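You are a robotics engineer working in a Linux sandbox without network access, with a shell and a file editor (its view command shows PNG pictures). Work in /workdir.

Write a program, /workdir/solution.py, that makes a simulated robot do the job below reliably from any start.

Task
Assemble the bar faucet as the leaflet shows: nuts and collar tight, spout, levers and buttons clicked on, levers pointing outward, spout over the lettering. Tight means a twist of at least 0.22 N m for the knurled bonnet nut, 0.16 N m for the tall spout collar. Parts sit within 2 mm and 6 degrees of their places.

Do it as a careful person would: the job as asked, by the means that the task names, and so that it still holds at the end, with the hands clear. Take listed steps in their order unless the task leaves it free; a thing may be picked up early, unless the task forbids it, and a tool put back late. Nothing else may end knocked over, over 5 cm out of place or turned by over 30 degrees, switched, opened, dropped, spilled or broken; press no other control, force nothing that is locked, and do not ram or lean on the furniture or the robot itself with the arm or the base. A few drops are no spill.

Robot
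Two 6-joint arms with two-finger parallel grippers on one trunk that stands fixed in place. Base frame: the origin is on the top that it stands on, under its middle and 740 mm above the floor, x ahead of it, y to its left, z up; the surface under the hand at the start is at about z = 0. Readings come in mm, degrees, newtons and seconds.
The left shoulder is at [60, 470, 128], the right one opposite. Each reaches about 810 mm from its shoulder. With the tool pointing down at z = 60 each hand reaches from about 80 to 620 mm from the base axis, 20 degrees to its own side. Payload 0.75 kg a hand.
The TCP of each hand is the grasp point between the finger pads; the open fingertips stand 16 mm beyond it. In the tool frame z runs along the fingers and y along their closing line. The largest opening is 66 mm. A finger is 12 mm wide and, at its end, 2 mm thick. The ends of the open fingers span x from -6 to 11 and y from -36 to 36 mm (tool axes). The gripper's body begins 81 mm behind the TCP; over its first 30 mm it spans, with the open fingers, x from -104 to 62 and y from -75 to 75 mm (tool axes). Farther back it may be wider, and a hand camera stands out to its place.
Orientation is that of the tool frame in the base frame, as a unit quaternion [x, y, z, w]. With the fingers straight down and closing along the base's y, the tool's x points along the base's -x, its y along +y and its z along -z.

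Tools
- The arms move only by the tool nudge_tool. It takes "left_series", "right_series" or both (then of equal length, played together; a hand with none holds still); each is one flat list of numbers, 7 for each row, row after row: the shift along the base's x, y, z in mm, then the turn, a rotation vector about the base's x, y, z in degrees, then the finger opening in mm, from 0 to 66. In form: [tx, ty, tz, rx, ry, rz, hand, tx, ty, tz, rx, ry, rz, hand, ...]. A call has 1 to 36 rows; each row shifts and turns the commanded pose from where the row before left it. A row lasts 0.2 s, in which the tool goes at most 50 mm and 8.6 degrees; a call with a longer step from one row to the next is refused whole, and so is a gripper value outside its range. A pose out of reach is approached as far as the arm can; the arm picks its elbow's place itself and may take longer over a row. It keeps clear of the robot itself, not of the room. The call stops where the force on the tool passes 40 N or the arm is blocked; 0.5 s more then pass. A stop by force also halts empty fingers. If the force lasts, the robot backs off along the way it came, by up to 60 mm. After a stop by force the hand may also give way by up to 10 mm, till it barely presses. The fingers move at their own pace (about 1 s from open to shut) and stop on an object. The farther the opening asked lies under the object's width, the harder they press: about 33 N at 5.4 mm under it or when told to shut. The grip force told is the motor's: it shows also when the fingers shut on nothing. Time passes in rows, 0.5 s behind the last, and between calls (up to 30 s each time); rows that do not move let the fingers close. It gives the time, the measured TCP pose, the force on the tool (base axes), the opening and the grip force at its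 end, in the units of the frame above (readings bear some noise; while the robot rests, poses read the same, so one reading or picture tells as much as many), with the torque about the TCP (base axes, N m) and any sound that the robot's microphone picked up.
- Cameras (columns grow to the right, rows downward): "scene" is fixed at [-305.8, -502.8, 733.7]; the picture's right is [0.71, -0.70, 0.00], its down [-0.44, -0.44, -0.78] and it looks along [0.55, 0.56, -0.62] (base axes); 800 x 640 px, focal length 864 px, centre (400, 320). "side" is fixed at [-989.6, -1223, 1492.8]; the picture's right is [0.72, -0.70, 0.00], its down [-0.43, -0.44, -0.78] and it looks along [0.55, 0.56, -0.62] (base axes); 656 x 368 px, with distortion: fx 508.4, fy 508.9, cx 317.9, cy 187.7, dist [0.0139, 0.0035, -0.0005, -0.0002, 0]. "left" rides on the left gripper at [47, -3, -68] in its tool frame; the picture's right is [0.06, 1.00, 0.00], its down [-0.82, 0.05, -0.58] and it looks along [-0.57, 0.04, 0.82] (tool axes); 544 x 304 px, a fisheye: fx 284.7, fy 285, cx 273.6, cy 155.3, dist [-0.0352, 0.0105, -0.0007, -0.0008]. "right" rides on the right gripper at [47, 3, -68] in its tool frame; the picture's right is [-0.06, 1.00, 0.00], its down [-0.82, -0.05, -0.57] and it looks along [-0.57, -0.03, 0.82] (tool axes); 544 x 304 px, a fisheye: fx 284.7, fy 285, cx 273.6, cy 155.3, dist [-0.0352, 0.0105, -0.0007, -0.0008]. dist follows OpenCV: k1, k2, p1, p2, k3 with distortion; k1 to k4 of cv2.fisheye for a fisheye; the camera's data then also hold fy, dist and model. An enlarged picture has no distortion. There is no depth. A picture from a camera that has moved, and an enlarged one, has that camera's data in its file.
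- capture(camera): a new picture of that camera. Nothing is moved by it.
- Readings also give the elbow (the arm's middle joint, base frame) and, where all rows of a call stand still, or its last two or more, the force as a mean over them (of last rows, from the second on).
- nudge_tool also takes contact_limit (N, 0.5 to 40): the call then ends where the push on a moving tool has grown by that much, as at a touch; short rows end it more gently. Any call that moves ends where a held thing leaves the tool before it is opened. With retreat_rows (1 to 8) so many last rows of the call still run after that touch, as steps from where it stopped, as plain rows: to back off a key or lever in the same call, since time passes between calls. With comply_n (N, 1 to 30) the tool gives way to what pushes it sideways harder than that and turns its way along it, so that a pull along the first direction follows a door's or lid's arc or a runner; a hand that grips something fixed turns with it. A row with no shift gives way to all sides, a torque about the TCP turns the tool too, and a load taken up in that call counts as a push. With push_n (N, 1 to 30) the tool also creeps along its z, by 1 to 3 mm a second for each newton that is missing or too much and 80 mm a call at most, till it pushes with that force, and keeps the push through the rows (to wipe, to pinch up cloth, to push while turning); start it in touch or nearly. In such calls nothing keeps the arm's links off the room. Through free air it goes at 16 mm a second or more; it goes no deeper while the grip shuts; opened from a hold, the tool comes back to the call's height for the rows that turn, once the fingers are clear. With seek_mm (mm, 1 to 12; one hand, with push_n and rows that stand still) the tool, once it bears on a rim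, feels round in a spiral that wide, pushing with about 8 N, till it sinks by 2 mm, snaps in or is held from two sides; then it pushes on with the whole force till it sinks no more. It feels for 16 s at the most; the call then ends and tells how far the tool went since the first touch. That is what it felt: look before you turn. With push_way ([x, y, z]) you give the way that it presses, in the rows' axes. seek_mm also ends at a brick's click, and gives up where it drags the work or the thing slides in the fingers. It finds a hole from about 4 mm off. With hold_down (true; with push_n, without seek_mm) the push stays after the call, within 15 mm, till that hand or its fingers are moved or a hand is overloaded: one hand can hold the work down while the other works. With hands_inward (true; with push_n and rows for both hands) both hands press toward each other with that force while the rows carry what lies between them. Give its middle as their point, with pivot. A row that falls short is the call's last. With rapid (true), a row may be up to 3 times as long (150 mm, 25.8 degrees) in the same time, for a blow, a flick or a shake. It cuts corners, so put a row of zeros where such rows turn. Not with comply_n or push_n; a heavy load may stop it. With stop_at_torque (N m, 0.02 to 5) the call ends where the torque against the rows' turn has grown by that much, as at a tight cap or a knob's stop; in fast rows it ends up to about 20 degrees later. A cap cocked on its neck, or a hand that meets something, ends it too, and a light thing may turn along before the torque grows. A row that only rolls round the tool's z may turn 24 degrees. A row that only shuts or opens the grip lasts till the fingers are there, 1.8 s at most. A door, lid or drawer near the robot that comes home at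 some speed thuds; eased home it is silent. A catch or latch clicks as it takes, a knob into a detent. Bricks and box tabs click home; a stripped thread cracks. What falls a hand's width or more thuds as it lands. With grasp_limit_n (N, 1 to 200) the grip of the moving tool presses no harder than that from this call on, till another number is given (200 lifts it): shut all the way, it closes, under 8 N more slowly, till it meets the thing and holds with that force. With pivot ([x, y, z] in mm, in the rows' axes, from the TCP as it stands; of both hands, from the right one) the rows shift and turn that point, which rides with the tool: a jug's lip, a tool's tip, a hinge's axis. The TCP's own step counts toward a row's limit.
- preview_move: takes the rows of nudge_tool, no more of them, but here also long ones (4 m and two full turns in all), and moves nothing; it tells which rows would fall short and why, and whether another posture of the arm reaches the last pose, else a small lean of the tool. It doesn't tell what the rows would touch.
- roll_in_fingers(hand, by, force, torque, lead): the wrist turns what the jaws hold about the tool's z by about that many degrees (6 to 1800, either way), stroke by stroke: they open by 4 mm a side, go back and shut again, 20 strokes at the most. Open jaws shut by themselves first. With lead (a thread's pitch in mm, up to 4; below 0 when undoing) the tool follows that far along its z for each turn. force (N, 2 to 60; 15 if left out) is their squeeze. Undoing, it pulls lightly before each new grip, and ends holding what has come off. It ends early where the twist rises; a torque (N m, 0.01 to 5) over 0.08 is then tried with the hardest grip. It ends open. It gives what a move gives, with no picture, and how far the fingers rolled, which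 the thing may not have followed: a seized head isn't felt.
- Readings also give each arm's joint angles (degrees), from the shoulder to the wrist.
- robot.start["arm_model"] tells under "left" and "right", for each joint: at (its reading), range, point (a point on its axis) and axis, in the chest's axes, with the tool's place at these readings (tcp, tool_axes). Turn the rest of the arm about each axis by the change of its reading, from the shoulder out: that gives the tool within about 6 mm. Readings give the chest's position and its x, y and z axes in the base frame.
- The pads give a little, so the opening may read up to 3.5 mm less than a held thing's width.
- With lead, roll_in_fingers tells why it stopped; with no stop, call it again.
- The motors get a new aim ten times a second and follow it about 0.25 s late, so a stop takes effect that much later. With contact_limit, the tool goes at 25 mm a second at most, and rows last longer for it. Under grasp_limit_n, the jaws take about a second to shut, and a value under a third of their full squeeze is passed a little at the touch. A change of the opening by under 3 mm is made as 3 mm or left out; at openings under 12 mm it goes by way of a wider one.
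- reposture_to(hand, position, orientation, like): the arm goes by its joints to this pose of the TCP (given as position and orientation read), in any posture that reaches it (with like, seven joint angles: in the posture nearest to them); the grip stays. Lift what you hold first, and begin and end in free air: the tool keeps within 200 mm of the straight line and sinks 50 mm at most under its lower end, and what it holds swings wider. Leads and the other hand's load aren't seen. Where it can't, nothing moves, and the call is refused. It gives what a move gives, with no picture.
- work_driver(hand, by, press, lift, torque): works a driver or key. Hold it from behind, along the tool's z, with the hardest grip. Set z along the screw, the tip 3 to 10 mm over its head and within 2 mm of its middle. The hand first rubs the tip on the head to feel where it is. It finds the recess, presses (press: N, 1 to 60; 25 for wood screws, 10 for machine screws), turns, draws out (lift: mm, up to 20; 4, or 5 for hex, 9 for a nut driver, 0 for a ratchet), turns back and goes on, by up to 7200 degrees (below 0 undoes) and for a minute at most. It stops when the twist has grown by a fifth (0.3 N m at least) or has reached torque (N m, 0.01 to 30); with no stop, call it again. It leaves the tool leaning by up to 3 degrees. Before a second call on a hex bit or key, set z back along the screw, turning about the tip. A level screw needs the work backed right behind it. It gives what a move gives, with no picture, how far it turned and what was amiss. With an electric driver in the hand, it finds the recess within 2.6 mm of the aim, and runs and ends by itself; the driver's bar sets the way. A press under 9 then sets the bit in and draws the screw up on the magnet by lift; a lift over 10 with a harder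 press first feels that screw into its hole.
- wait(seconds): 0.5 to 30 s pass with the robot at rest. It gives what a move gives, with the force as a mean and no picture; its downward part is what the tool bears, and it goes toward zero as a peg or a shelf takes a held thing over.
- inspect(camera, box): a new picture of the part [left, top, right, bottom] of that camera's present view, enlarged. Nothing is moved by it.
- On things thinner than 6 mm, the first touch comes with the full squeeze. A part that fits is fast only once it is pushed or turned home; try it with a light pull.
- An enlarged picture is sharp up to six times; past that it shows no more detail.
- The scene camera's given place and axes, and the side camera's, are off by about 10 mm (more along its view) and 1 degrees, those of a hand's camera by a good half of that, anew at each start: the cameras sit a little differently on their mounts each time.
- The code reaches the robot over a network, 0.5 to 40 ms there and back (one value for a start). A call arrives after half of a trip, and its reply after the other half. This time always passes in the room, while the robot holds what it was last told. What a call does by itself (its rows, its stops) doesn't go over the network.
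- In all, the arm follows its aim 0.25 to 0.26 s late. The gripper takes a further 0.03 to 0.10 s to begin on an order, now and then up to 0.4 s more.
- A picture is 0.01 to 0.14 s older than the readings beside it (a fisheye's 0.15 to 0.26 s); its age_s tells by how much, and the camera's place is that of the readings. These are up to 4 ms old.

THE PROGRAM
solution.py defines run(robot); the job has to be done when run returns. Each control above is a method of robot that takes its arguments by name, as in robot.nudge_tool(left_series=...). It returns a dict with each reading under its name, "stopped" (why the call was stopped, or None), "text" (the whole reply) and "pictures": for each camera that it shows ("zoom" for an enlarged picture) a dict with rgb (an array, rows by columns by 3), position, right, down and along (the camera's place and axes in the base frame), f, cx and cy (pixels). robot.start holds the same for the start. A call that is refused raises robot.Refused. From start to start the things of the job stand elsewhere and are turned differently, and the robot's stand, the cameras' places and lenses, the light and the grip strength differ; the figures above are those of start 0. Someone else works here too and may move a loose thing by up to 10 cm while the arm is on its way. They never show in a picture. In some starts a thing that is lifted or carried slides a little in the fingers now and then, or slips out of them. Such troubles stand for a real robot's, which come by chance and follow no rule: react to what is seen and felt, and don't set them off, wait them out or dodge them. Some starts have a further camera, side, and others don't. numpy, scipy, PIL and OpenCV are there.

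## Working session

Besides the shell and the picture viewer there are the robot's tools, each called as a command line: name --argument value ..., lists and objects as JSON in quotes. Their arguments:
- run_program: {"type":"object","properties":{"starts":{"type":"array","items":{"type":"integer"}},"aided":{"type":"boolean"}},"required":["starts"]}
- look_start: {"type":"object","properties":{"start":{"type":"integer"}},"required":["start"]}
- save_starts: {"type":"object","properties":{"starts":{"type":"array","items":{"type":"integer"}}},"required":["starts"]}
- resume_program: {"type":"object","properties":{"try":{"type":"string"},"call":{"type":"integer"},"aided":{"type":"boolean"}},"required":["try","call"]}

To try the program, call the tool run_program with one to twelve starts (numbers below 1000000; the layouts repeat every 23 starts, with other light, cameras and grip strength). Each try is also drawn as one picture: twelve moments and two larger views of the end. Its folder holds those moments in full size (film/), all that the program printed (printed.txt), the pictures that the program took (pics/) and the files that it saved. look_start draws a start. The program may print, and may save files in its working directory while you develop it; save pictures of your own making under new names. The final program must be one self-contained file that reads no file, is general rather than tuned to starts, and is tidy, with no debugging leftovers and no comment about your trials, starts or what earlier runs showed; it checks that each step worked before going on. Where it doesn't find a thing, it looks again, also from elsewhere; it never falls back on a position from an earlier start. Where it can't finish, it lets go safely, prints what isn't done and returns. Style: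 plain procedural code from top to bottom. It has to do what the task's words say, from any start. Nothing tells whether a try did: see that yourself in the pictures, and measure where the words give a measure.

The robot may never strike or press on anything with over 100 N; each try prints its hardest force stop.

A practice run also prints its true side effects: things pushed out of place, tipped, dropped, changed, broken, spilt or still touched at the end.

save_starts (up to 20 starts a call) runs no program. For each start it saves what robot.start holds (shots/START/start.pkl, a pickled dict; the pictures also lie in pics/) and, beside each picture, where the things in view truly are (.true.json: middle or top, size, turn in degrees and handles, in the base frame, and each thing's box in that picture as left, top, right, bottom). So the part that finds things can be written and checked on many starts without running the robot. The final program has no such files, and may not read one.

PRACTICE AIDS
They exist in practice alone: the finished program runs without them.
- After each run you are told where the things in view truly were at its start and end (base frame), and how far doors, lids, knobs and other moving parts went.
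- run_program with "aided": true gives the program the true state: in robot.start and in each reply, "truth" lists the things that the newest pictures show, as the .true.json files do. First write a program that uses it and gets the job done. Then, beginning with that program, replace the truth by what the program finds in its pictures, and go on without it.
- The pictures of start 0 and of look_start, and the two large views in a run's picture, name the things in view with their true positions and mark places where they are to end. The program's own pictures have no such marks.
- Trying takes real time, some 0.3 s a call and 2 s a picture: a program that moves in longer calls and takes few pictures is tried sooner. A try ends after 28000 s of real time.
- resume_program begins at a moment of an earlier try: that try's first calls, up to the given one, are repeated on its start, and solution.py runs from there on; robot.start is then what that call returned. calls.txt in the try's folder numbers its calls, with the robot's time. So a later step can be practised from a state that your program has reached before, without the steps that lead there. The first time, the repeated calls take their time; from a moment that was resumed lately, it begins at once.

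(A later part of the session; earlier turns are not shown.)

```bash
cd /workdir && cat src/70_handle.py src/60_plan.py
```

```text
# ---------------------------------------------------------------- picking up and setting down

STEEPEST = 58
UPSIDE_DOWN = pose(rotation=DOWN)


def in_axes(rotation, covariance):
    both = np.kron(np.eye(2), rotation)
    return both @ covariance @ both.T


def sight_part(arm, part, covariance, earlier=()):
    """Look at a loose part and correct its pose; gives the picture."""
    view = look(arm, middle_of(part), KINDS[part.kind].reach + 22)
    found = fit([view], MODELS[part.kind], part.pose, covariance, 5, 0.45)
    if found is None or found.score < 0.3:
        lose(arm.job, part, f"the {part.kind} is no longer there")
    part.pose = refine([*earlier, view], MODELS[part.kind], found.pose, part.pose, covariance).pose
    return view


def examine(arm, part):
    """Look at a loose part from close by, from two sides where it may be leaning, and at what lies around it."""
    job, reach = arm.job, KINDS[part.kind].reach
    make_way_for(arm)
    arm.opening = WIDE_OPEN
    travel(arm, viewpoint(arm, middle_of(part), 145 + reach))
    if part.kind == "spout":
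        view = sight_part(arm, part, spread(5, 2, 3, 5))
    else:
        view = look(arm, middle_of(part), reach + 32)
        found = identify(job, view, part.pose[:3, 3], part)
        forget(job, part)
        if found:
            note(job, found)
        if not found or (found.kind, found.colour) != (part.kind, part.colour):
            lose(job, part, f"the {part.kind} is no longer there")
        # A button looks the same from both ends.
        if part.kind == "button" and found.pose[:3, 2] @ part.pose[:3, 2] < -0.5:
            found.pose = found.pose @ UPSIDE_DOWN
        part = found
    scan(arm)
    weed(job)
    if not on_level_ground(job, part):
        travel(arm, viewpoint(arm, middle_of(part), 145 + reach, heading(arm) + 120))
        sight, doubt = unit(part.pose[:3, 3] - view.pose[:3, 3]), spread(0.7, 0.7, 6, 5)
        doubt[:3, :3] += 7 ** 2 * np.outer(sight, sight)
        sight_part(arm, part, doubt, [view])
    return part


def fit_held(views, part, tool, slack):
    """Find a held part in pictures: nearly as it lay in the fingers, or else slid and swung between them. Gives its pose."""
    guess, best, clearest = tool @ part.in_hand, None, 0
    for slide, swing, tries in ((2.5, 6, 6), (6, 20, 16)):
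        doubt = in_axes(tool[:3, :3], np.diag(np.r_[slide, slack, slide, np.radians([1, swing, 2])] ** 2))
        doubt[3:, 3:] += np.outer(guess[:3, 2], guess[:3, 2]) * (swing * DEGREE) ** 2 * (part.kind == "spout")
        found = fit(views, MODELS[part.kind], guess, doubt, tries)
        if found and (found.score - 0.25) * found.count ** 0.5 > clearest:
            best, clearest = found.pose, (found.score - 0.19) * found.count ** 0.5
            if found.score > 0.45:
                break
    return best


def sight_held(arm):
    """Look how a part lies between the fingers; tells whether it was seen. The spout is too near the lens for that."""
    part = arm.held
    if part.kind == "spout":
        return False
    view = look(arm, apply(tool_pose(arm), part.in_hand[:3, 3]), KINDS[part.kind].reach + 22)
    found = fit_held([view], part, view.tool, 0.5)
    if found is not None:
        part.in_hand = inverse(view.tool) @ found
    return found is not None


def ease(arm, tree, goal, hand, offset):
    """The cost of going to a tool pose from some way off; infinite where there is no room."""
    room, height = room_at(arm, tree, goal, hand)
    if room > 2 and height > 1.5:
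        room = min(room, room_at(arm, tree, pose(offset) @ goal, hand)[0], 22)
        if room > 2:
            joints = joints_for(arm, pose(offset) @ goal) / DEGREE
            stretch = np.interp(joints[ELBOW], (26, 38, 50), (120, 3, 0)) + np.interp(joints[WRIST], (12, 25, 35), (25, 3, 0))
            return 150 / room + 0.04 * abs(joints[5]) + 0.05 * abs(joints[3]) + stretch
    return np.inf


def way_in(part, goal):
    """From where the hand comes to grip a part: from above, but to the spout from under its arch."""
    return -60 * goal[:3, 2] if part.kind == "spout" else 38 * UP


def grip_ways(kind_name, up):
    """The yaws of the grips on a part that has this side up, and their pitches, each with the height at which it is pinched."""
    spec, level = KINDS[kind_name], np.degrees(np.arctan2(up[1], up[0])) + np.array([0, 180])
    yaws, pitches, hold = spec.yaws, spec.pitches, spec.hold
    if kind_name == "spout":
        return yaws, [(pitch, hold) for pitch in pitches + (72, 90, 110) * bool(up[2] < 0.7)]
    if spec.yaws is ANY_WAY and up[2] < np.cos(10 * DEGREE):
        yaws, pitches = level, sorted({*pitches, *range(-180, 180, 15)})
    elif kind_name == "lever" and up[2] < -0.7:
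        yaws, pitches, hold = (-40, 40, 140, 220), (135, -135), 9
    elif kind_name == "lever" and up[2] < 0.7:
        return level, [(side * pitch, hold) for pitch, hold in ((40, 9), (50, 9), (70, 11), (90, 12), (110, 12), (125, 13)) for side in (1, -1)]
    if kind_name == "cartridge":
        # Slanted fingers have to pass its flange.
        return yaws, [(pitch, np.interp(abs(pitch), (0, 30, 65, 90), (hold, 3.3, 3.8, 5.5))) for pitch in pitches if abs(pitch) <= 90]
    return yaws, [(pitch, hold * np.clip(2 * np.cos(pitch * DEGREE), -1, 1)) for pitch in pitches]


def times_tried(job, goal):
    """How often a grip at about this tool pose has been tried."""
    return sum(abs(twist_between(tried, goal) * np.repeat([1, 40], 3)).max() < 15 for tried in job.tried_grips)


def grips(arm, part, frame, rim=0, spare=20):
    """The grips that the arm has room for on a part that lies so, best first: tool poses in the part's axes.
    The fingers stay over the rim's height; they open by so much more than the part's width, and by less where it is tight."""
    spec, up = KINDS[part.kind], frame[2, :3]
    opening = min(spec.width + spare, WIDE_OPEN)
    tree, hand = obstacles(arm.job, but=part), hand_balls(opening)
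    choices, own = [], cKDTree(SKINS[part.kind])
    for yaw, (pitch, hold), shift in product(*grip_ways(part.kind, up), spec.shifts):
        grip = pose((0, shift, hold), about("z", yaw) @ about("y", pitch) @ DOWN) @ pose(-spec.pinch)
        tips = apply(frame @ grip, hand[hand[:, 2] > 0, :3])
        grip = pose(up * np.clip(2.5 - (tips[:, 2] - np.maximum(floor_at(arm.job, tips), rim)).min(), 0, 2.5)) @ grip
        steepness = angle_between(-grip[:3, 2], up)
        if steepness < STEEPEST and (own.query(apply(grip, HAND_BALLS[:, :3]))[0] > HAND_BALLS[:, 3] + 8).all():
            cost = ease(arm, tree, frame @ grip, hand, way_in(part, frame @ grip)) + 0.5 * abs(pitch) + 0.2 * steepness
            cost += 0.015 * shift ** 2 + 40 * (abs(pitch) > STEEPEST) + (20 - spare)
            # A collar that the camera sees end-on does not show how it hangs in the fingers.
            cost += 15 * (part.kind == "collar" and angle_between(apply(grip, arm.mount[:3, 3]), UP) < 22)
            cost += 30 * times_tried(arm.job, frame @ grip)
            choices.append(Record(cost=cost, pose=grip, slant=abs(pitch), opening=opening))
    choices = sorted((choice for choice in choices if choice.cost < np.inf), key=lambda choice: choice.cost)
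    return choices if choices or spare < 20 else grips(arm, part, frame, rim, 9)


def ways_down(arm, tree, frame, yaws, part, in_hand, over):
    """The costs and yaws at which a part, held so, can be brought down to the frame, best first."""
    hand = hand_balls(KINDS[part.kind].width + 12)
    goals = {yaw: pose(frame[:3, 3], about("z", yaw) @ frame[:3, :3]) @ inverse(in_hand) for yaw in yaws}
    return sorted((ease(arm, tree, goal, hand, UP * over), yaw) for yaw, goal in goals.items())


def take_hold(arm, part, grip):
    """Come at a part, correcting its pose twice on the way, and shut the fingers on it."""
    spec, offset = KINDS[part.kind], way_in(part, part.pose @ grip.pose)
    arm.opening = grip.opening
    arm.job.tried_grips.append(part.pose @ grip.pose)
    travel(arm, pose(offset) @ part.pose @ grip.pose)
    first = sight_part(arm, part, spread(3, 1.5, 1.5, 3))
    lower(arm, pose(unit(offset) * (min(spec.half - spec.hold, 8) + 8)) @ part.pose @ grip.pose, spec.pinch, 2.5, unit(offset))
    sight_part(arm, part, spread(1.5, 1.2, 1.5, 2), [first])
    lower(arm, part.pose @ grip.pose, spec.pinch, 1.3, unit(offset))
    need(np.linalg.norm(miss(arm, part.pose @ grip.pose, spec.pinch)) < 5, f"the fingers cannot get at the {part.kind}")
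    set_fingers(arm, 0, grasp_limit_n=spec.squeeze)
    part.home, part.in_hand = part.pose, inverse(tool_pose(arm)) @ part.pose
    part.in_hand[1, 3] -= apply(part.in_hand, apply(grip.pose, spec.pinch))[1]
    if abs(arm.width - spec.width + 1) > 4:
        lose(arm.job, part, f"the fingers missed the {part.kind}")
    forget(arm.job, part)
    arm.held = part


def lift(arm):
    """Lift a part that was just gripped; a standing spout is drawn out along its stem."""
    if arm.held.kind == "spout" and arm.held.pose[2, 2] > 0.9:
        move(arm, pose(arm.held.pose[:3, 2] * 60) @ tool_pose(arm), 8)
    else:
        rise(arm, 35)
    sight_held(arm)


def draw_back(arm, distance):
    """Draw the empty hand back along its fingers."""
    goal = tool_pose(arm) @ pose((0, 0, -distance))
    if joints_for(arm, goal) is None:
        rise(arm, distance)
    else:
        move(arm, goal, 15)


def let_go(arm):
    """Open the fingers and leave; they are centred on the spout's tube first, so as not to drag it up."""
    part, arm.held, here = arm.held, None, tool_pose(arm)
    set_fingers(arm, arm.width + 13)
    if part.kind == "spout":
        lower(arm, here, np.zeros(3), 2.5, -here[:3, 2])
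        draw_back(arm, 60)
    else:
        rise(arm, 60)


def way_to_rest(part, in_hand):
    """The rotation in which a part held so can be set down: upright, or else lying."""
    if part.kind == "spout":
        return about("x", np.copysign(90, -in_hand[2, 1]))
    if angle_between(in_hand[:3, 2], -UP) < STEEPEST:
        return np.eye(3)
    rest = DOWN @ in_hand[:3, :3]
    lean = np.degrees(np.arctan2(rest[0, 2], rest[2, 2]))
    return about("y", np.copysign(90, lean) - lean) @ rest


def free_place(arm, part, in_hand, taker):
    """A pose on the bare table where a part held so can be stood upright, or else be laid ready for a better grip,
    within the reach of the arm that is to take it next; or None."""
    job, spec, rest = arm.job, KINDS[part.kind], way_to_rest(part, in_hand)
    tree, height = obstacles(job, but=part), ((spec.middle - SKINS[part.kind]) @ rest[2]).max()
    if height > spec.reach:
        return None
    places = np.array([(x, y, height) for x in range(110, 460, 15) for y in range(-300, 301, 15)], float)
    room = tree.query(places)[0] - spec.reach
    for step in ring(spec.reach + 15, 0, count=8)[:, :3]:
        room -= 100 * (floor_at(job, places + step) > 0)
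    span = np.max([np.hypot(*(places - other.pivots[0])[:, :2].T) for other in (arm, taker)], 0)
    merit = np.minimum(room, 55) - 0.5 * np.maximum(span - 500, 0) - 0.03 * np.linalg.norm(places - job.body[:3, 3], axis=1)
    for middle in places[np.argsort(-merit)[:60:4]]:
        for cost, yaw in ways_down(arm, tree, pose(middle, rest), ANY_WAY[::2], part, in_hand @ pose(spec.middle), 30)[:8]:
            place = pose(middle, about("z", yaw) @ rest) @ inverse(pose(spec.middle))
            skin = apply(place, SKINS[part.kind])
            if cost < 30 and tree.query(skin)[0].min() > 15 and not floor_at(job, skin).any() and (rest[2, 2] == 1 or any(
                    then.slant < STEEPEST and then.cost < 55 for then in grips(taker, part, place))):
                return place
    return None


def set_down(arm, place):
    part, over = arm.held, 65 if arm.held.kind == "spout" else 28
    travel(arm, raised(place @ inverse(part.in_hand), over))
    sight_held(arm)
    lower(arm, raised(place @ inverse(part.in_hand), over - 18), part.in_hand[:3, 3], 1.5)
    lower(arm, raised(place @ inverse(part.in_hand), -0.5), part.in_hand[:3, 3], 4)
    part.pose = pose((*apply(tool_pose(arm), part.in_hand[:3, 3])[:2], place[2, 3]), place[:3, :3])
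    let_go(arm)
    arm.job.loose.append(part)


def mounting_way(arm, spot, part, in_hand):
    """The cost and the yaw of mounting a part that is held so."""
    tree, frame = obstacles(arm.job, but=part, port=spot.y), arm.job.body @ pose((0, spot.y, spot.release))
    return ways_down(arm, tree, frame, spot.yaws, part, in_hand, spot.entry - spot.release + 22)[0]


def handover_place(arm, part, in_hand, spot):
    """Where to set a part down so that the arm that is to mount it can grip it anew; or None.
    That is the arm nearest to its spot, or for a lying spout the arm of the side that it turns up."""
    side = np.copysign(200, -in_hand[2, 1]) if part.kind == "spout" else spot.y
    return free_place(arm, part, in_hand, nearest_arm(arm.job, apply(arm.job.body, (0, side, 0))))


def plan_for(part, spot, arms):
    """An arm and a grip with which the part can be mounted, or else also a place to stand it for a better grip; or None."""
    options = sorted(((grip, arm) for arm in arms for grip in grips(arm, part, part.pose)), key=lambda option: option[0].cost)
    direct = [Record(cost=grip.cost + mounting_way(arm, spot, part, inverse(grip.pose))[0], arm=arm, grip=grip, place=None)
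              for grip, arm in [option for option in options if option[0].slant <= KINDS[part.kind].slant][:14]]
    direct = min((plan for plan in direct if plan.cost < np.inf), key=lambda plan: plan.cost, default=None)
    if direct and (direct.cost < 90 or part.kind == "spout"):
        return direct
    for grip, arm in options[:6]:
        place = handover_place(arm, part, inverse(grip.pose), spot)
        if place is not None:
            return Record(arm=arm, grip=grip, place=place)
    return direct


def fetch(job, spot):
    """Get the part for a spot into a hand that can mount it."""
    for _ in range(5):
        parts = find(job, spot)
        for part in parts:
            plan = plan_for(part, spot, job.arms)
            if plan:
                break
        arm = plan.arm if plan else nearest_arm(job, middle_of(part))
        part = examine(arm, part)
        plan = plan_for(part, spot, [arm]) or plan_for(part, spot, job.arms)
        if not plan:
            lose(job, part, f"there is no room to grip the {part.kind}")
        if plan.arm is not arm:
            continue
        take_hold(arm, part, plan.grip)
        lift(arm)
        if plan.place is None and part.kind != "spout" and mounting_way(arm, spot, part, part.in_hand)[0] > 110:
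            plan.place = handover_place(arm, part, part.in_hand, spot)
        if plan.place is None:
            return arm
        set_down(arm, plan.place)
    need(False, f"the {spot.kind} could not be brought into reach")

# ---------------------------------------------------------------- keeping clear of things

# A wall stands to the left, at job.wall; to the right lies other people's work.
NEAREST_WALL, SIDE_LIMIT = 575.0, 630.0
# With the elbow straighter than this, the joints' friction reads as a large force.
BENT = 40 * DEGREE
# Balls that hold the gripper's body and the wrist, in tool axes: x, y, z, radius.
HAND_BALLS = np.array([(-10, y, -92, 26) for y in np.linspace(-56, 56, 7)]
                      + [(51, 0, -76, 18), (30, 0, -95, 20), (-50, 0, -110, 26), (-78, 0, -112, 28), (-100, 0, -116, 28),
                         (0, 0, -130, 40), (0, 0, -165, 40), (0, 0, -200, 42)])


def hand_balls(opening, held=None):
    """Balls that hold the fingers, the hand and its load, in tool axes."""
    sections = np.vstack([np.linspace(first, second, count, endpoint=False)
                          for first, second, count in zip(FINGER, FINGER[1:], (7, 2, 3))])
    fingers = [(x, side * (opening / 2 + y), z, 0) for z, low, high, inner, outer in sections
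               for x in np.linspace(low, high, 3) for y in (inner, outer) for side in (-1, 1)]
    load = surface(MODELS[held.kind], held.in_hand)[::4] if held else np.zeros((0, 3))
    return np.vstack([fingers, HAND_BALLS, np.c_[load, np.zeros(len(load))]])


def arm_balls(arm, joints, hand):
    """The hand's balls and those of the forearm and the broad upper arm, in the base frame."""
    tool, jacobian, pivots = forward(arm, joints)
    hinge = jacobian[3:, SHOULDER]
    corner = pivots[SHOULDER] + 0.98 * turn(hinge * -11.3 * DEGREE) @ (pivots[ELBOW] - pivots[SHOULDER])
    links = np.vstack([np.linspace(pivots[ELBOW], pivots[WRIST], 8), corner + 25 * hinge, corner - 25 * hinge])
    return np.vstack([np.c_[apply(tool, hand[:, :3]), hand[:, 3]], np.c_[links, np.full(len(links), 26)]])


def floor_at(job, points, body=True):
    """Height of the table, or of the board or block on it, under each point."""
    height = np.zeros(len(points))
    for slab in job.slabs + [Record(pose=raised(job.body, BLOCK_TOP), half=BLOCK_HALF)] * body:
        inside = (abs(apply(inverse(slab.pose), points)[:, :2]) < slab.half).all(1)
        height = np.maximum(height, inside * slab.pose[2, 3])
    return height


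def obstacles(job, but=None, port=None):
    """Points on everything but one part, or but the stack on the port at this y."""
    points = job.fixtures + [apply(job.body, np.vstack(block_edges())[:, :3])]
    points += [surface(MODELS[part.kind], part.pose) for part in job.loose if part is not but]
    if port is None:
        points.append(surface(BARE_BODY, job.body))
    points += [surface(MODELS[spot.kind], job.body @ spot.seat) for spot in job.steps
               if spot.on and (port is None or spot.y != port and spot.kind != "cover")]
    return cKDTree(np.vstack(points))


def clearance(arm, tree, joints, hand):
    """The least room between the arm and the things, the wall or its own base, and its least height over the floor."""
    balls = arm_balls(arm, joints, hand)
    centres, radii = balls[:, :3], balls[:, 3]
    room = np.min([tree.query(centres, distance_upper_bound=100)[0], arm.job.wall - centres[:, 1], SIDE_LIMIT + centres[:, 1]], 0)
    x, y, z = (apply(forward(arm, joints - arm.offsets)[0], hand[:, :3]) - arm.pivots[0] * [1, 1, 0]).T
    from_base = (np.maximum(np.hypot(x, y) - 103 - 0.2 * z, z - 90) - hand[:, 3]).min()
    # The robot itself holds the hand off its base, so a tight fit there may be tried.
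    from_base = max(from_base, 4 + from_base / 3)
    return min((room - radii).min(), from_base, 50), (centres[:, 2] - radii - floor_at(arm.job, centres)).min()


def room_at(arm, tree, goal, hand):
    """The clearance of the arm at a tool pose; negative where it cannot go."""
    joints = joints_for(arm, goal)
    return (-100, -100) if joints is None else clearance(arm, tree, joints, hand)


def lifted(arm, joints, height, radius=0):
    """Joint angles that hold the tool at this height over where it is, or farther out at this radius, leaning if need be."""
    tool = forward(arm, joints)[0]
    span = (tool[:3, 3] - arm.pivots[0]) * [1, 1, 0]
    place = tool[:3, 3] + UP * max(height - tool[2, 3], 0) + unit(span) * max(radius - np.linalg.norm(span), 0)
    ways = [joints_for(arm, pose(place, turn(np.cross(unit(span), UP) * lean * DEGREE) @ tool[:3, :3])) for lean in range(0, 60, 5)]
    return max((way for way in ways if way is not None), key=lambda way: min(way[ELBOW], joints[ELBOW] - DEGREE, BENT), default=joints)


def rise(arm, height):
    start = arm.joints + arm.offsets
    return follow(arm, straight_path(arm, start, lifted(arm, start, tool_pose(arm)[2, 3] + height), 15))


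def route(arm, end):
    """A path to these joint angles that rises over whatever is in the way and reaches out where the elbow would meet the wall."""
    start = arm.joints + arm.offsets
    tree, hand = obstacles(arm.job), hand_balls(max(arm.width, arm.opening), arm.held)

    def room(joints):
        return min(clearance(arm, tree, joints, hand))

    enough, choices = min(20, room(start) - 2, room(end) - 2), []
    for height, radius in product((0, 130, 170, 210, 250, 290), (0, 330)):
        stops = [start, lifted(arm, start, height, radius), lifted(arm, end, height, radius), end]
        legs = [straight_path(arm, first, second) if abs(first - second).max() > 0.01 else []
                for first, second in zip(stops, stops[1:])]
        near, far = (min(map(room, leg), default=50) for leg in (legs[0] + legs[2], legs[1]))
        choices.append(Record(spare=min(near - enough, far - 20), least=min(near, far), path=sum(legs, []) or [end]))
        if choices[-1].spare >= 0:
            break
    choices = [choice for choice in choices if choice.least > min(enough, 0) - 10]
    need(choices, f"the {arm.side} arm has no clear way there")
    return max(choices, key=lambda choice: choice.spare).path


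def travel(arm, goal):
    end = joints_for(arm, goal)
    need(end is not None, f"the {arm.side} arm cannot reach there")
    follow(arm, route(arm, end))
    need(np.linalg.norm(miss(arm, goal, np.zeros(3))) < 22, f"the {arm.side} arm was held up on its way")


def viewpoint(arm, place, distance, yaw=None):
    """A vantage with room around it and a bent elbow, as upright and as near to the given yaw, or the present one, as can be."""
    tree, hand = obstacles(arm.job), hand_balls(max(arm.width, arm.opening), arm.held)
    yaw, choices = heading(arm) if yaw is None else yaw, []
    ways = product((0, 40, 90, 150), (0, 10, 20, 30, 45, -15, -30), range(-180, 180, 30))
    for farther, lean, change in sorted(ways, key=lambda way: way[0] + 2.5 * abs(way[1]) + 0.45 * abs(way[2])):
        goal = vantage(arm, place, distance + farther, yaw + change, lean)
        sight = np.linspace(place + ring(9, 4, count=6)[:, :3], apply(goal, arm.mount[:3, 3]), 30)[2:].reshape(-1, 3)
        choices.append((min(room_at(arm, tree, goal, hand)), goal))
        if choices[-1][0] > 22 and (sight[:, 2] > floor_at(arm.job, sight)).all() and joints_for(arm, goal)[ELBOW] > BENT:
            return goal
    room, goal = max(choices, key=lambda choice: min(choice[0], 22))
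    need(room > 8, f"the {arm.side} arm has no room to look there")
    return goal


def park(arm):
    if np.linalg.norm(tool_pose(arm)[:3, 3] - parking(arm)[:3, 3]) > 40:
        travel(arm, parking(arm))


def parking(arm):
    return pose((260, 260 * arm.outward, 260), DOWN)


def make_way_for(arm):
    park(other_arm(arm))
```

```bash
cd /workdir && cat src/45_parts.py src/40_models.py src/00_head.py; cat dev/xcock.py; cat mk lg; cat dev/bt.py; python dev/bt.py 046 spout
```

```text
def turned_model(rings, posts, rods=()):
    """A round part about z, from its rings (radius, z) and its solid lengths (radius, low, high)."""
    return make_model([ring(radius, z, count=int(12 + 1.3 * radius)) for radius, z in rings],
                      [post(*length) for length in posts] + list(rods))


def cover_model():
    edges = [ring(14.1, 8, y * PORT_SPACING) for y in (-1, 0, 1)]
    for radius, z in ((25, 8), (25, -8)):
        edges += [ring(radius, z, 55 * side, 20, arc=(0, 180 * side)) for side in (-1, 1)]
        edges += [line((radius * side, -55, z), (radius * side, 55, z), 24) for side in (-1, 1)]
    return make_model(edges, [post(24.5, -8, 7.9, y, False) for y in np.linspace(-55, 55, 12)])


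def spout_model():
    """Origin on the stem's axis under the flange; the outlet lies toward -x."""
    arch = [(42.5 * (np.cos(angle) - 1), 0, 87.5 + 42.5 * np.sin(angle)) for angle in np.linspace(0, np.pi, 11)]
    tube = [(0, 0, 5), *arch, (-85, 0, 80)]
    return make_model([ring(10.8, 0), ring(10.8, 2.1), ring(7.5, 4.8), ring(8.7, 80.7, x=-85), ring(8.7, 66.7, x=-85)],
                      [rod(start, end, 6.8) for start, end in zip(tube, tube[1:])]
                      + [rod((-85, 0, 66.7), (-85, 0, 80.7), 8.7), post(10.8, 0, 2.1), post(7.5, -44, 0)])


MODELS = {
    "cover": cover_model(),
    "seal": turned_model([(2.9, 5.3), (8.05, 5.3), (9, 4.2), (9, -4.5)], [(9, -4.5, 4.2), (8, 4, 5.3, 0, False)]),
    "cartridge": turned_model([(2.8, 23), (4, 21.8), (4, 6.7), (6.2, 6), (6.2, -6), (12.5, -6), (12.5, -8.3), (9.1, -22.1), (8, -23)],
                              [(4, 6.7, 21.8), (6.2, -6, 6), (12.5, -8.3, -6), (9.1, -22.1, -8.3)]),
    "nut": turned_model([(6.9, 16), (16.8, 16), (17.6, 3.5), (17.5, -15.8)], [(17.5, -15.8, 3.5), (16.9, 3.5, 16, 0, False)]),
    "collar": turned_model([(9, 22), (14.7, 22), (17.4, 19.1), (17.4, -1), (17.4, -4.2), (17.2, -22), (15.1, -22)],
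                           [(17.4, -22, 19.1), (14.7, 19, 22, 0, False)]),
    "lever": turned_model([(8.1, 12.8), (9.1, 14), (13.6, 14), (14, 9.4), (14, 2.7), (14, -13.8)], [(14, -13.8, 13.3)],
                          [rod((13, 0, -4), (29, 0, -1), 4.6), rod((29, 0, -1), (61.5, 0, 7), 4.3)]),
    "button": turned_model([(8, 4.7), (8, -4.7)], [(8, -4.7, 4.7)]),
    "spout": spout_model(),
}

SKINS = {name: surface(model, pose()) for name, model in MODELS.items()}
ANY_WAY = range(0, 360, 15)


def kind(half, width, hold, reach, slant, **particulars):
    """How a part is found and handled.

    half: half its height; width and hold: its width and the height where it is pinched; reach: how far it reaches out from
    its middle; slant: the most that the fingers may slant against its axis while it is mounted. yaws, pitches and shifts
    span its grips. rests, leans and droop are the angles at which it may lie, fineness the step in which its yaw is
    searched, anchors its striking spots, and paint the points of which the share painted shows one of its tints.
    """
    usual = dict(squeeze=200, yaws=ANY_WAY, pitches=(0, 15, -15, 30, -30, 45, -45), shifts=(0,), pinch=np.array([3.3, 0, 12]),
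                 middle=(0, 0, 0), rests=(0, 90, 180), leans=(12, 25), droop=0, fineness=15, anchors=[(0, 0, 0)],
                 tints=(), paint=ring(5, 0)[:, :3], painted=0.4)
    return Record(half=half, width=width, hold=hold, reach=reach, slant=slant, **{**usual, **particulars})


KINDS = {
    "cover": kind(8, 50, -1, 80, 30, yaws=(90, 270), pitches=(0, 15, -15, 25, -25, 40, -40), shifts=(0, 25, -25, 48, -48),
                  rests=(0,), leans=(), anchors=[(0, 0, 8), (0, 28, 8), (0, 56, 8)]),
    "seal": kind(5.25, 18, 3.3, 10, 15, squeeze=12, rests=(0, 90), leans=(20, 38, 55), tints=("black",)),
    "cartridge": kind(23, 12, 2.5, 24, 30, rests=(0, 76, 90, 107), tints=("brass",), paint=line((0, 0, 0), (0, 0, 20), 20)[:, :3]),
    "nut": kind(16, 35, 2, 22, 30, paint=ring(5, 16)[:, :3]),
    "collar": kind(22, 35, 10, 26, 45, pitches=(0, 35, -35, 45, -45, 55, -55), rests=(90, 0, 180)),
    "lever": kind(14, 28, 0, 42, 15, yaws=(-40, -20, 0, 20, 40, 140, 160, 180, 200, 220), middle=(22, 0, 0), rests=(0, 90, 180, 270),
                  leans=(20,), droop=9, tints=("red", "blue"), paint=np.vstack([ring(4, 9), ring(14, 6)])[:, :3], painted=0.1),
    "button": kind(5.5, 16, 3.5, 10, 15, squeeze=20, rests=(0, 90), leans=(20, 38, 55), tints=("red", "blue")),
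    "spout": kind(44, 14, 18, 80, 60, yaws=(*range(30, 106, 15), *range(255, 331, 15)), pitches=(48, 54), middle=(-42, 0, 65),
                  rests=(90, 270), leans=(), fineness=6, anchors=[(0, 0, 0), (0, 0, -40), (-85, 0, 73)]),
}


def make_part(kind_name, frame, colour=None, merit=4.0):
    """A part with its pose, how surely it was seen, where it was picked up and how it lies in the hand."""
    return Record(kind=kind_name, colour=colour, pose=frame, merit=merit, home=frame, in_hand=None, fitted=False)


def middle_of(part):
    return apply(part.pose, KINDS[part.kind].middle)


def make_spot(kind_name, port, entry, release, height, colour=None, yaws=ANY_WAY, rim=-np.inf):
    """A place on the tap body, with the part's height over the ports where it starts to go on, is let go, and ends,
    and the height of a rim that stops the fingertips."""
    return Record(kind=kind_name, y=port * PORT_SPACING, entry=entry, release=release, height=height, colour=colour, yaws=yaws,
                  rim=rim, name=f"the {colour + ' ' if colour else ''}{kind_name} at the {('middle', 'hot', 'cold')[port]} port",
                  seat=None, on=False, turned=0, presses=0, tight=False, done=False)


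def leaflet_steps():
    sides = ((1, "red"), (-1, "blue"))
    return ([make_spot("cover", 0, 8, -28, -28, yaws=(0, 180))]
            + [make_spot("seal", port, 5.25, 1.5, -21, rim=0) for port in (1, 0, -1)]
            + [make_spot("cartridge", port, 23, 8, 8) for port, _ in sides]
            + [make_spot("nut", port, 47, 2.5, -2) for port, _ in sides]
            + [make_spot("collar", 0, 22, 8.9, 4.4)]
            + [make_spot("lever", port, 45, 30.5, 29, colour, (90 * port,)) for port, colour in sides]
            + [make_spot("button", port, 48.5, 45.5, 44, colour, rim=43) for port, colour in sides]
            + [make_spot("spout", 0, 70.4, 28, 27.4, yaws=(0,))])

# ---------------------------------------------------------------- the faucet's parts

PORT_SPACING = 50.8
PORT_TOP = 72.0
BLOCK_TOP = -36.2
BLOCK_HALF = np.array([60.2, 110.5])
LETTERING = -43.15


def block_edges():
    """The tap body's block and lettering; origin on top of the middle port, x away from the lettering, y toward HOT."""
    x, z, (depth, length) = LETTERING, BLOCK_TOP, BLOCK_HALF
    edges = [line((side * depth, -105, z - 1.6), (side * depth, 105, z - 1.6), 24) for side in (-1, 1)]
    edges += [line((-55, side * length, z - 1.6), (55, side * length, z - 1.6), 14) for side in (-1, 1)]
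    edges += [line((x - 7, y, z), (x + (7 if y > 50 else 4), y, z), 4) for y in (73.1, 70.0, 63.2, 60.1, 35.8, 32.6)]
    edges += [line((x - 4, y, z), (x + 4, y, z), 4) for y in (-53.7, -56.5, -65.7, -68.5)]
    edges += [line((x + 7.6, 28.3, z), (x + 7.6, 40.3, z), 4), line((x - 6.8, -55, z), (x - 6.8, -63, z), 4)]
    edges += [ring(7.9, z, 49.6, 16, x, y_radius=7.8), ring(5.4, z, 49.6, 12, x, y_radius=4.6),
              ring(7.0, z, -44.75, 16, x, y_radius=6.9), ring(4.7, z, -44.75, 12, x, y_radius=4.0),
              ring(7.0, z, -30.5, 10, x, (-10, 190), 6.9)]
    return edges


def port_model():
    rims = [ring(radius, z, count=20) for radius, z in ((9.45, -1.55), (10.5, 0), (12.6, 0), (13.55, -1.55))]
    return make_model(rims, [post(13.55, BLOCK_TOP, -1.3)])


def joined(models):
    return make_model([model.edges for model in models], [solid for model in models for solid in model.rods])


BARE_BODY = joined([make_model(block_edges())] + [placed(port_model(), pose((0, y * PORT_SPACING, 0))) for y in (-1, 0, 1)])

"""Assemble the bar faucet with two arms and their hand cameras.

Lengths are in millimetres. A pose is a 4 x 4 matrix in the base frame unless its name says otherwise.
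"""
import re
from itertools import product
from types import SimpleNamespace as Record

import cv2
import numpy as np
from scipy.spatial import cKDTree
from scipy.spatial.transform import Rotation

cv2.setNumThreads(1)
RANDOM = np.random.default_rng(0)
DEGREE = np.pi / 180
UP = np.array([0.0, 0.0, 1.0])
DOWN = np.diag([-1.0, 1.0, -1.0])


def need(condition, complaint):
    """Give up the step in hand unless the condition holds."""
    if not condition:
        raise RuntimeError(complaint)


# ======== practice only: let go of seals and buttons off their middles; mount one button upside down
MAX_TROUBLES=20
_k=int(os.getcwd().rsplit('start',1)[1]); _r=np.random.default_rng(_k)
WRONG={('button',1),('button',-1),('seal',1),('seal',0),('seal',-1)}
FLIP={('button',1 if _k%4 else -1)} if _k%2==0 else set()
WRONG-=FLIP
_sink=sink
def sink(arm,spot,*a):
    key=(spot.kind,round(spot.y/50))
    if key not in WRONG: return _sink(arm,spot,*a)
    WRONG.discard(key); job=arm.job; off=about('z',_r.uniform(0,360))[:,0]*_r.uniform(1.9,2.9); say('INJECT aim',key,off)
    job.body=pose(off)@job.body; lower(arm,goal_at(arm,spot,spot.entry+2),foot(arm.held),0.8)
    r=_sink(arm,spot,*a); job.body=pose(-off)@job.body
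    return True
_find=find
def find(job,spot):
    parts=_find(job,spot); key=(spot.kind,round(spot.y/50))
    if key in FLIP:
        FLIP.discard(key); say('INJECT flip')
        for p in parts: p.pose=p.pose@UPSIDE_DOWN
    return parts
#!/bin/bash
# ./mk [experiment file]: build solution.py with the dev harness
cd /workdir; cat src/*.py dev/harness.py $1 > solution.py; python -c "import ast;ast.parse(open('solution.py').read())"
#!/bin/bash
# ./lg run first last : the trace between two calls, without routine lines
awk -v a=$2 -v b=$3 '{n=substr($1,2)+0; if($1!~/^#/) n=last; last=n; if(n>=a&&n<=b) print}' /workdir/runs/$1/log.txt | grep -v -E "identify at.*None|-> find [0-9]| lift | fetch |bring_over (left|right)|leave_on|put_on" | sed -e 's/  */ /g; s/\[ /[/g; s/ cpu 0\.[0-9]//' | cut -c1-${4:-170}
import glob,re,sys
for d in sorted(glob.glob('runs/%s_start*/log.txt'%sys.argv[1])):
    cur=None; out=[]
    for l in open(d):
        m=re.search(r'carry_out +<(\w+) (-?\d)>',l)
        if m:
            cur=m.group(1)==sys.argv[2] and m.group(2)
            if cur: out.append('|')
            continue
        if not cur: continue
        m=re.search(r'-> +(check_part|sink) +(True|False|None)? *(\[ *(\S+) +(\S+) +([^\]\s]+) *\] tilt (\d+))?',l)
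        if m: out.append(m.group(1)[0]+(m.group(2) or ' ')[0].strip()+(m.group(3) and '%.1f/%s'%(float(m.group(6)),m.group(7)) or ''))
        m=re.search(r'heard: (\w+)',l)
        if m: out.append(m.group(1).upper())
        if 'passed its limit' in l: out.append('STOP')
        m=re.search(r'-> +press_home (\w+) tip +\[ *(\S+) +(\S+) +([^\]\s]+) *\]',l)
        if m: out.append('p%s(%.1f,%.1f,%.1f)'%(m.group(1)[0],float(m.group(2)),float(m.group(3))-50.8*int(cur),float(m.group(4))))
        if re.search(r' take_again +<',l): out.append('TAKE')
        if 'TROUBLE' in l: out.append('!')
    if out: print(d[5:8]+d[14:-8],' '.join(out)[:200])
046320 | sT28.1/0 SNAP pT(0.6,4.0,39.9) c26.6/1
046321 | sT27.2/0 SNAP pT(-0.3,4.4,41.6) c27.9/0
046322 | sT28.0/0 SNAP pT(1.4,2.4,39.8) c26.3/1
046323 | sT26.7/0 SNAP pT(0.2,2.8,41.4) c26.9/1
046324 | sT28.0/0 SNAP pT(0.7,3.6,40.7) c26.9/0
046325 | sF33.1/1 sT30.3/1 STOP STOP STOP pF(1.4,16.2,54.8) c28.6/3 TAKE STOP STOP STOP pF(-9.2,20.4,55.5) c27.7/2 TAKE SNAP pT(0.1,-1.5,37.2) c27.6/1 TAKE POP SNAP pT(-0.9,-4.3,40.4) c25.8/1
046326 | sF32.1/0 sT31.2/0 STOP STOP pF(1.0,9.0,42.0) c26.2/2 TAKE STOP ! | c28.0/2 TAKE SNAP pT(-1.7,1.6,39.8) c27.8/0
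046327 | sF64.1/1 sF64.6/1 sT26.7/0 SNAP pT(0.0,3.9,41.6) c27.9/0
```

```bash
cd /workdir && grep -n "carry_out *<spout" runs/046_start325/log.txt | head; n=$(grep -n "carry_out *<spout" runs/046_start325/log.txt | head -1 | cut -d: -f1); sed -n "$n,\$p" runs/046_start325/log.txt | grep -v -E "identify at.*None" | sed -e 's/  */ /g; s/\[ /[/g; s/ cpu 0\.[0-9]//' | cut -c1-200 | sed -n 18,100p
```

```text
730:#991 v347  carry_out  <spout 0>
#1016 v357 fit asm 0.54 n267 moved [0.7 -0.4 0.6 0. -0.2 -0.4]
#1016 v357 -> sight_body [292.8 13. 72.2] tilt 0 yaw 8
#1018 v358 fit asm 0.57 n872 moved [-1. 1.1 0. -0.1 0.1 0.3]
#1020 v359 fit asm 0.54 n818 moved [-0.3 1.2 -0.1 -0.2 -0.1 0.4]
#1020 v359 fit spout 0.44 n429 moved [0.6 -4.2 -1.3 -1.7 -0.2 1.4]
#1020 v359 fit spout 0.45 n427 moved [0.6 -4.4 -1.2 -1.9 -0.1 1.5]
#1020 v359 -> watch_spout True [-15.2 0.1 20.5] z [7.6 -0. -6.4] at [-1.3 -3.7 85.6] tilt 2 yaw 2 cpu 1.9
#1023 v360 fit asm 0.53 n814 moved [-0.2 1.2 -0.5 -0.2 -0. 0.5]
#1025 v361 fit asm 0.56 n868 moved [-0.9 1.3 0. -0.1 0.1 0.3]
#1025 v361 fit spout 0.47 n436 moved [0.7 1.2 3.8 0.2 -0. -2.1]
#1025 v361 -> watch_spout True [-11.6 0.8 18.8] z [7.6 -0. -6.5] at [-0.4 -0.2 80.9] tilt 1 yaw -2
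#1033 v361 -> bring_over [0. -0.3 69.6] tilt 0 yaw 0 cpu 3.3
#1042 v361 -> sink False [-0.1 0.8 33.1] tilt 1 yaw 0 w 12.9 tq [0.4 -4.7 -0.2 0. -0.4 0.1]
#1045 v362 fit asm 0.57 n873 moved [-1.4 1. -0.2 -0.1 0.1 0.3]
#1047 v363 fit asm 0.53 n821 moved [-0.1 1. -0.1 -0.2 -0.2 0.4]
#1047 v363 fit spout 0.45 n432 moved [-0.6 -1. -3.4 -0.7 0.3 0.2]
#1047 v363 fit spout 0.45 n432 moved [-0.5 -1.2 -3.4 -0.8 0.2 0.5]
#1047 v363 -> watch_spout True [-14.8 -0. 20.4] z [7.7 0. -6.4] at [-0. -1. 89.2] tilt 1 yaw 1 cpu 1.9
#1047 v363 bring_over right <spout 0>
#1050 v364 fit asm 0.52 n262 moved [-0.1 0.3 0.2 0. 0. 0. ]
#1050 v364 -> sight_body [292.7 13.3 72.4] tilt 0 yaw 8
#1052 v365 fit asm 0.57 n870 moved [-0.7 0.4 0.1 -0.2 -0. 0.3]
#1054 v366 fit asm 0.54 n819 moved [-0.2 0.9 -0.4 -0.3 -0.2 0.4]
#1054 v366 fit spout 0.47 n422 moved [0.3 0.5 1.2 -0.7 -0.3 0.5]
#1054 v366 -> watch_spout True [-13.6 0.3 20. ] z [7.8 -0. -6.3] at [1. -1.8 93. ] tilt 1 yaw 0
#1059 v367 fit asm 0.53 n809 moved [-0.1 0.8 -0.3 -0.2 -0.2 0.5]
#1061 v368 fit asm 0.57 n868 moved [-0.8 0.7 -0.2 -0.2 0.1 0.3]
#1061 v368 fit spout 0.47 n444 moved [0.9 -0. -0.3 0.6 -0.1 -0.5]
#1061 v368 -> watch_spout True [-13.9 1.2 20.1] z [7.7 -0. -6.4] at [-0.3 -0.9 78.8] tilt 2 yaw -1
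#1062 v368 -> bring_over [0.2 -0.1 73. ] tilt 0 yaw -0 cpu 1.7
#1070 v368 -> sink True [0.9 0.7 30.3] tilt 1 yaw -0 w 12.9 tq [-1.3 -2.5 -3.4 -0. 0.4 0. ]
#1070 v368 leave_on right <spout 0>
#1074 v368 !! stopped in row 3 (right hand): the force on the tool passed its limit at 41 N (the readings are from after the stop)
#1075 v368 !! stopped in row 5 (right hand): the force on the tool passed its limit at 40 N (the readings are from after the stop)
#1076 v368 !! stopped in row 6 (right hand): the force on the tool passed its limit at 40 N (the readings are from after the stop)
#1077 v368 -> press_home False tip [1.4 16.2 54.8]
#1080 v368 check <spout 0> right
#1083 v369 fit asm 0.15 n815 moved [-2.3 -0.2 -0.1 -0.1 0.1 -1.4]
#1083 v369 fit asm 0.39 n826 moved [-3.4 11.2 -0. 0.1 -0.1 -1.8]
#1083 v369 -> sight_body [289.3 24.5 72.4] tilt 0 yaw 6
#1084 v370 fit asm 0.42 n161 moved [-0.3 0.1 1.2 -1.8 -2.4 -18.3]
#1084 v370 -> check_part [-0.3 0.2 28.6] tilt 3 yaw -18
#1084 v370 take_again <spout 0> [-0.3 0.2 28.6] tilt 3 yaw -18
#1084 v370 take_hold right ( spout [289. 24.5 101. ] tilt 3 yaw -12 m4.0) grip [2.9 -10.7 23.6] sl48 open 34
#1086 v371 fit spout 0.45 n184 moved [-2.9 -2.5 -0.8 0.8 1.8 -2. ]
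#1090 v372 fit spout 0.45 n124 moved [0.7 -0.3 2.3 -0.9 -0.8 0.6]
#1094 v372 -> take_hold w 12.9 tq [-1. -1.9 -0.3 0. 0. -0. ]
#1094 v372 turn_straight right <spout 0>
#1096 v372 leave_on right <spout 0>
#1100 v372 !! stopped in row 5 (right hand): the force on the tool passed its limit at 45 N (the readings are from after the stop)
#1101 v372 !! stopped in row 5 (right hand): the force on the tool passed its limit at 40 N (the readings are from after the stop)
#1102 v372 !! stopped in row 6 (right hand): the force on the tool passed its limit at 40 N (the readings are from after the stop)
#1103 v372 -> press_home False tip [-9.2 20.4 55.5]
#1106 v372 check <spout 0> right
#1108 v373 fit asm 0.08 n815 moved [-0.7 -0.5 1. -0. 0.1 -0.3]
#1108 v373 fit asm 0.48 n789 moved [-14.2 20.8 0.2 0.1 0.1 -8.7]
#1108 v373 -> sight_body [275.1 45.3 72.6] tilt 0 yaw -3
#1109 v374 fit asm 0.41 n110 moved [0. -0.3 0.3 -0.3 -2. 6.2]
#1109 v374 -> check_part [0. -0.3 27.7] tilt 2 yaw 6
#1109 v374 take_again <spout 0> [0. -0.3 27.7] tilt 2 yaw 6
#1109 v374 take_hold right ( spout [275.2 44.8 100.3] tilt 2 yaw 4 m4.0) grip [-0. -11.1 23.6] sl48 open 34
#1111 v375 fit spout 0.40 n204 moved [0.7 -4.2 -2.8 -0.3 0.3 -2. ]
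#1115 v376 fit spout 0.43 n108 moved [-0.1 -0.2 0.5 -0.2 1.8 0.2]
#1119 v376 -> take_hold w 12.9 tq [-0. -1.9 1.2 -0. -0.4 -0. ]
#1119 v376 turn_straight right <spout 0>
#1121 v376 leave_on right <spout 0>
#1123 v376 !! heard: snap
#1124 v376 -> press_home True tip [0.1 -1.5 37.2]
#1128 v376 check <spout 0> right
#1130 v377 fit asm 0.47 n873 moved [0.5 1.3 -0.6 -0.1 -0.1 0.2]
#1130 v377 -> sight_body [275.7 46.6 72. ] tilt 0 yaw -2
#1131 v378 fit asm 0.47 n88 moved [0.5 0.9 0.2 0.5 -0.3 4.1]
#1131 v378 -> check_part [0.4 0.9 27.6] tilt 1 yaw 4
#1131 v378 take_again <spout 0> [0.4 0.9 27.6] tilt 1 yaw 4
#1132 v378 take_hold left ( spout [276.1 47.4 99.6] tilt 1 yaw 2 m4.0) grip [0. 11.1 23.6] sl48 open 34
#1134 v379 fit spout 0.47 n152 moved [-1.4 -1.3 -2.7 -1. 0.1 -0.3]
#1138 v380 fit spout 0.51 n138 moved [0.4 0.3 -0. -0.5 0.1 1.3]
#1143 v380 !! heard: pop
#1143 v380 -> take_hold w 12.9 tq [0.3 -1.5 0.4 -0.1 0.4 -0.1]
#1143 v380 turn_straight left <spout 0>
#1145 v380 leave_on left <spout 0>
#1146 v380 !! heard: snap
#1147 v380 -> press_home True tip [-0.9 -4.3 40.4]
```

```bash
cd /workdir && cat dev/tj.py; cat dev/harness.py | head -150
```

```text
exec(open('dev/off.py').read())
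D=open_run(sys.argv[1]); a,b=int(sys.argv[2]),int(sys.argv[3]); job=set_world(D,a)
for m in D['move']:
    if a<=m['call']<=b:
        job.body=[v for v in D['views'] if v['call']<=m['call']][-1]['body']
        side='left' if 'left_series' in m['args'] else 'right'; arm=job.arms[side=='right']; rows=np.reshape(m['args'][side+'_series'],(-1,7))
        read(arm,m['reply']); T=inverse(job.body)@tool_pose(arm)
        print(m['call'],side[0],m['tag'][-20:].ljust(20),'n%d'%len(rows),rows[:,:6].sum(0).round(0),'tip',apply(T,FINGERTIP).round(1),'tilt %.0f'%angle_between(T[:3,2],-UP),'w%.0f'%arm.width,np.round(m['reply'][side+'_ft_force']),'el %.0f'%(arm.joints[2]/DEGREE),m['reply'].get('heard') or '',m['reply']['stopped'] and 'STOP' or '')

# ======== dev harness
import pickle, time as _time, os, traceback
LOG=Record(calls=0,views=0,pics=0,stack=[],t0=_time.time(),reply=None,out=open('log.txt','w'),rec=open('log.pkl','wb'),job=None,step='')
np.set_printoptions(precision=1,suppress=True,linewidth=200)
_plain=('left_','right_','time_s','chest','head pan','left joints','right joints','stops so')
def say(*a): print('#%d v%d'%(LOG.calls,LOG.views),' '*len(LOG.stack),*a,file=LOG.out,flush=True)
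def _rec(kind,**d): pickle.dump((kind,d),LOG.rec); LOG.rec.flush()
def _tag(): return LOG.step+':'+'/'.join(LOG.stack[-2:])
def _spy(robot):
    def wrap(name):
        f=getattr(robot,name)
        def g(**k):
            r=f(**k); LOG.calls+=1
            if name in('capture','inspect'): LOG.pics+=1
            elif name!='preview_move':
                LOG.reply=r
                odd=[l for l in r['text'].split('\n') if l and not l.startswith(_plain+('hardest press',))]
                if odd: say('!!',' | '.join(odd).replace('; the commanded pose is now the measured one','')[:200])
                _rec('move',call=LOG.calls,tag=_tag(),args={a:b for a,b in k.items()},reply={a:b for a,b in r.items() if a not in('pictures','text')})
            return r
        return g
    return Record(start=robot.start,Refused=robot.Refused,**{n:wrap(n) for n in('nudge_tool','capture','inspect','preview_move','roll_in_fingers','wait','reposture_to')})
_make_view=make_view
def make_view(arm,picture):
    v=_make_view(arm,picture); v.index=LOG.views; LOG.views+=1
    _rec('view',tag=_tag(),call=LOG.calls,n=LOG.pics,side=arm.side,width=arm.width,joints=arm.joints,offsets=arm.offsets,mount=arm.mount,shift=arm.shift,table=arm.table,body=arm.job.body,pic={k:x for k,x in picture.items() if k!='rgb'})
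    return v
_fit=fit
def _mname(model): return next((k for k,m in MODELS.items() if m is model),'BARE' if model is BARE_BODY else None)
def fit(views,model,guess,cov,*a,**k):
    t=_time.process_time(); f=_fit(views,model,guess,cov,*a,**k)
    _rec('fit',tag=_tag(),views=[v.index for v in views],model=_mname(model) or model,guess=guess,cov=cov,found=f,cpu=_time.process_time()-t)
    if LOG.stack and LOG.stack[-1] not in('identify','find_spout','examine','calibrate'):
        say('fit',_mname(model) or 'asm',f and '%.2f n%d moved %s'%(f.score,f.count,twist_between(guess,f.pose)/np.repeat([1,DEGREE],3)))
    return f
def _pose(P): return '%s tilt %.0f yaw %.0f'%(P[:3,3],angle_between(P[:3,2],UP),np.degrees(np.arctan2(P[1,0],P[0,0])))
def _brief(x):
    if isinstance(x,Record):
        if hasattr(x,'side'): return x.side
        if hasattr(x,'entry'): return '<%s %d>'%(x.kind,round(x.y/50))
        if hasattr(x,'kind'): return '(%s %s %s m%.1f)'%(x.colour or '',x.kind,_pose(x.pose),getattr(x,'merit',0))
        if hasattr(x,'opening'): return 'grip %s sl%d open %d'%(x.pose[:3,3],x.slant,x.opening)
        if hasattr(x,'grip'): return 'plan %s cost %.0f slant %.0f place %s'%(x.arm.side,getattr(x,'cost',-1),x.grip.slant,x.place is not None and _pose(x.place))
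        return ''
    if isinstance(x,np.ndarray): return _pose(x) if x.shape==(4,4) else str(x) if x.size<7 else ''
    if isinstance(x,(list,tuple)): return '['+' '.join(_brief(y) for y in x[:6])+']'
    return '%.1f'%x if isinstance(x,float) else str(x)
def _world(job): return dict(wall=job.wall,body=job.body,loose=[Record(**vars(p)) for p in job.loose],slabs=job.slabs,fixtures=job.fixtures,leaflet=getattr(job,'leaflet',None),steps=job.steps,
    arms=[{k:v for k,v in vars(a).items() if k not in('job','lens')} for a in job.arms])
def _trace(name,after=None,enter=True):
    f=globals().get(name)
    if f is None: return
    def g(*a,**k):
        if name=='carry_out': LOG.step='%s%d'%(a[1].kind[:4],round(a[1].y/50))
        if name in('set_up','carry_out'): LOG.job=a[0]
        if name in('carry_out','plan_for','recover','finish'): _rec('world',tag=_tag()+'>'+name,call=LOG.calls,**_world(LOG.job))
        if enter: say(name,*map(_brief,a))
        LOG.stack.append(name); t=_time.process_time()
        try: r=f(*a,**k)
        finally: LOG.stack.pop()
        if after: say('->',name,after(r,*a),'cpu %.1f'%(_time.process_time()-t))
        return r
    globals()[name]=g
def _arm(arm): return 'w %.1f tq %s'%(arm.width,arm.torques)
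for _n in 'set_up carry_out fetch lift put_on_anew turn_straight set_down put_on bring_over leave_on check screw_down click_on take_again recover regain_body finish put_away free_hand stand_over push_in turn_over'.split(): _trace(_n)
_res=lambda r,*a:_brief(r)
_trace('calibrate',_res); _trace('find_spout',lambda r,job,*a:_brief(job.loose)+' boards '+' '.join(_pose(s.pose) for s in a[1]))
_trace('survey',lambda r,job:''.join('\n      '+_brief(p) for p in sorted(job.loose,key=lambda p:p.kind)))
_trace('scan',enter=False); _trace('identify',lambda r,job,view,place,*a:'at %s %s'%(place[:2],_brief(r)),False)
_trace('examine',_res); _trace('plan_for',_res,False); _trace('find',lambda r,*a:len(r),False)
_trace('take_hold',lambda r,arm,*a:_arm(arm)); _trace('watch_spout',lambda r,arm:'%s %s z %s at %s'%(r,arm.held.in_hand[:3,3],arm.held.in_hand[:3,2]*10,_pose(held_at(arm))),False); _trace('sight_held',lambda r,arm:'%s %s z %s'%(r,arm.held.in_hand[:3,3],arm.held.in_hand[:3,2]*10),False)
_trace('sight_through_cover',lambda r,arm:_pose(arm.job.body),False); _trace('sight_part',enter=False); _trace('sight_body',lambda r,arm:_pose(arm.job.body),False)
_trace('bring_over',lambda r,arm,spot:_pose(held_at(arm)),False)
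_trace('sink',lambda r,arm,*a:str(r)+' '+_pose(held_at(arm))+' '+_arm(arm),False)
_trace('stroke',lambda r,arm,spot:'%s turned %.0f'%(r,spot.turned),False); _trace('press_home',lambda r,arm:'%s tip %s'%(arm.job.clicked,apply(inverse(arm.job.body)@tool_pose(arm),FINGERTIP)),False)
_trace('check_part',_res,False); _trace('check_seal',_res,False)
_route=route
def route(arm,end):
    path=_route(arm,end); tree,hand=obstacles(arm.job),hand_balls(max(arm.width,arm.opening),arm.held)
    r=[min(clearance(arm,tree,j,hand)) for j in [arm.joints+arm.offsets]+path]
    if min(r)<min(r[0],r[-1],8)-3: say('tight route %.0f %.0f %.0f'%(r[0],min(r),r[-1]))
    return path
def succeeds(n,*a): return any(_once(*a) for _ in range(n))
def _once(action,*arguments):
    try: action(*arguments)
    except Exception as trouble:
        say('TROUBLE',traceback.format_exc() if not isinstance(trouble,RuntimeError) else '%s @ %s'%(trouble,'/'.join(f.name for f in traceback.extract_tb(trouble.__traceback__) if f.name not in('g','need','_once'))))
        print('#%d %s: %s'%(LOG.calls,LOG.step,repr(trouble) if not isinstance(trouble,RuntimeError) else trouble)); LOG.troubles=getattr(LOG,'troubles',0)+1
        if LOG.troubles>globals().get('MAX_TROUBLES',14): raise KeyboardInterrupt
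        return False
    return True
_run=run
def run(robot):
    _rec('start',start=robot.start)
    try: (globals().get('experiment') or _run)(_spy(robot))
    except (Exception,KeyboardInterrupt): print(traceback.format_exc()[-300:])
    finally:
        if LOG.job: _rec('world',tag='end',call=LOG.calls,**_world(LOG.job))
        print('calls',LOG.calls,'pics',LOG.pics,'real %.0f'%(_time.time()-LOG.t0),'cpu %.0f'%_time.process_time())
```

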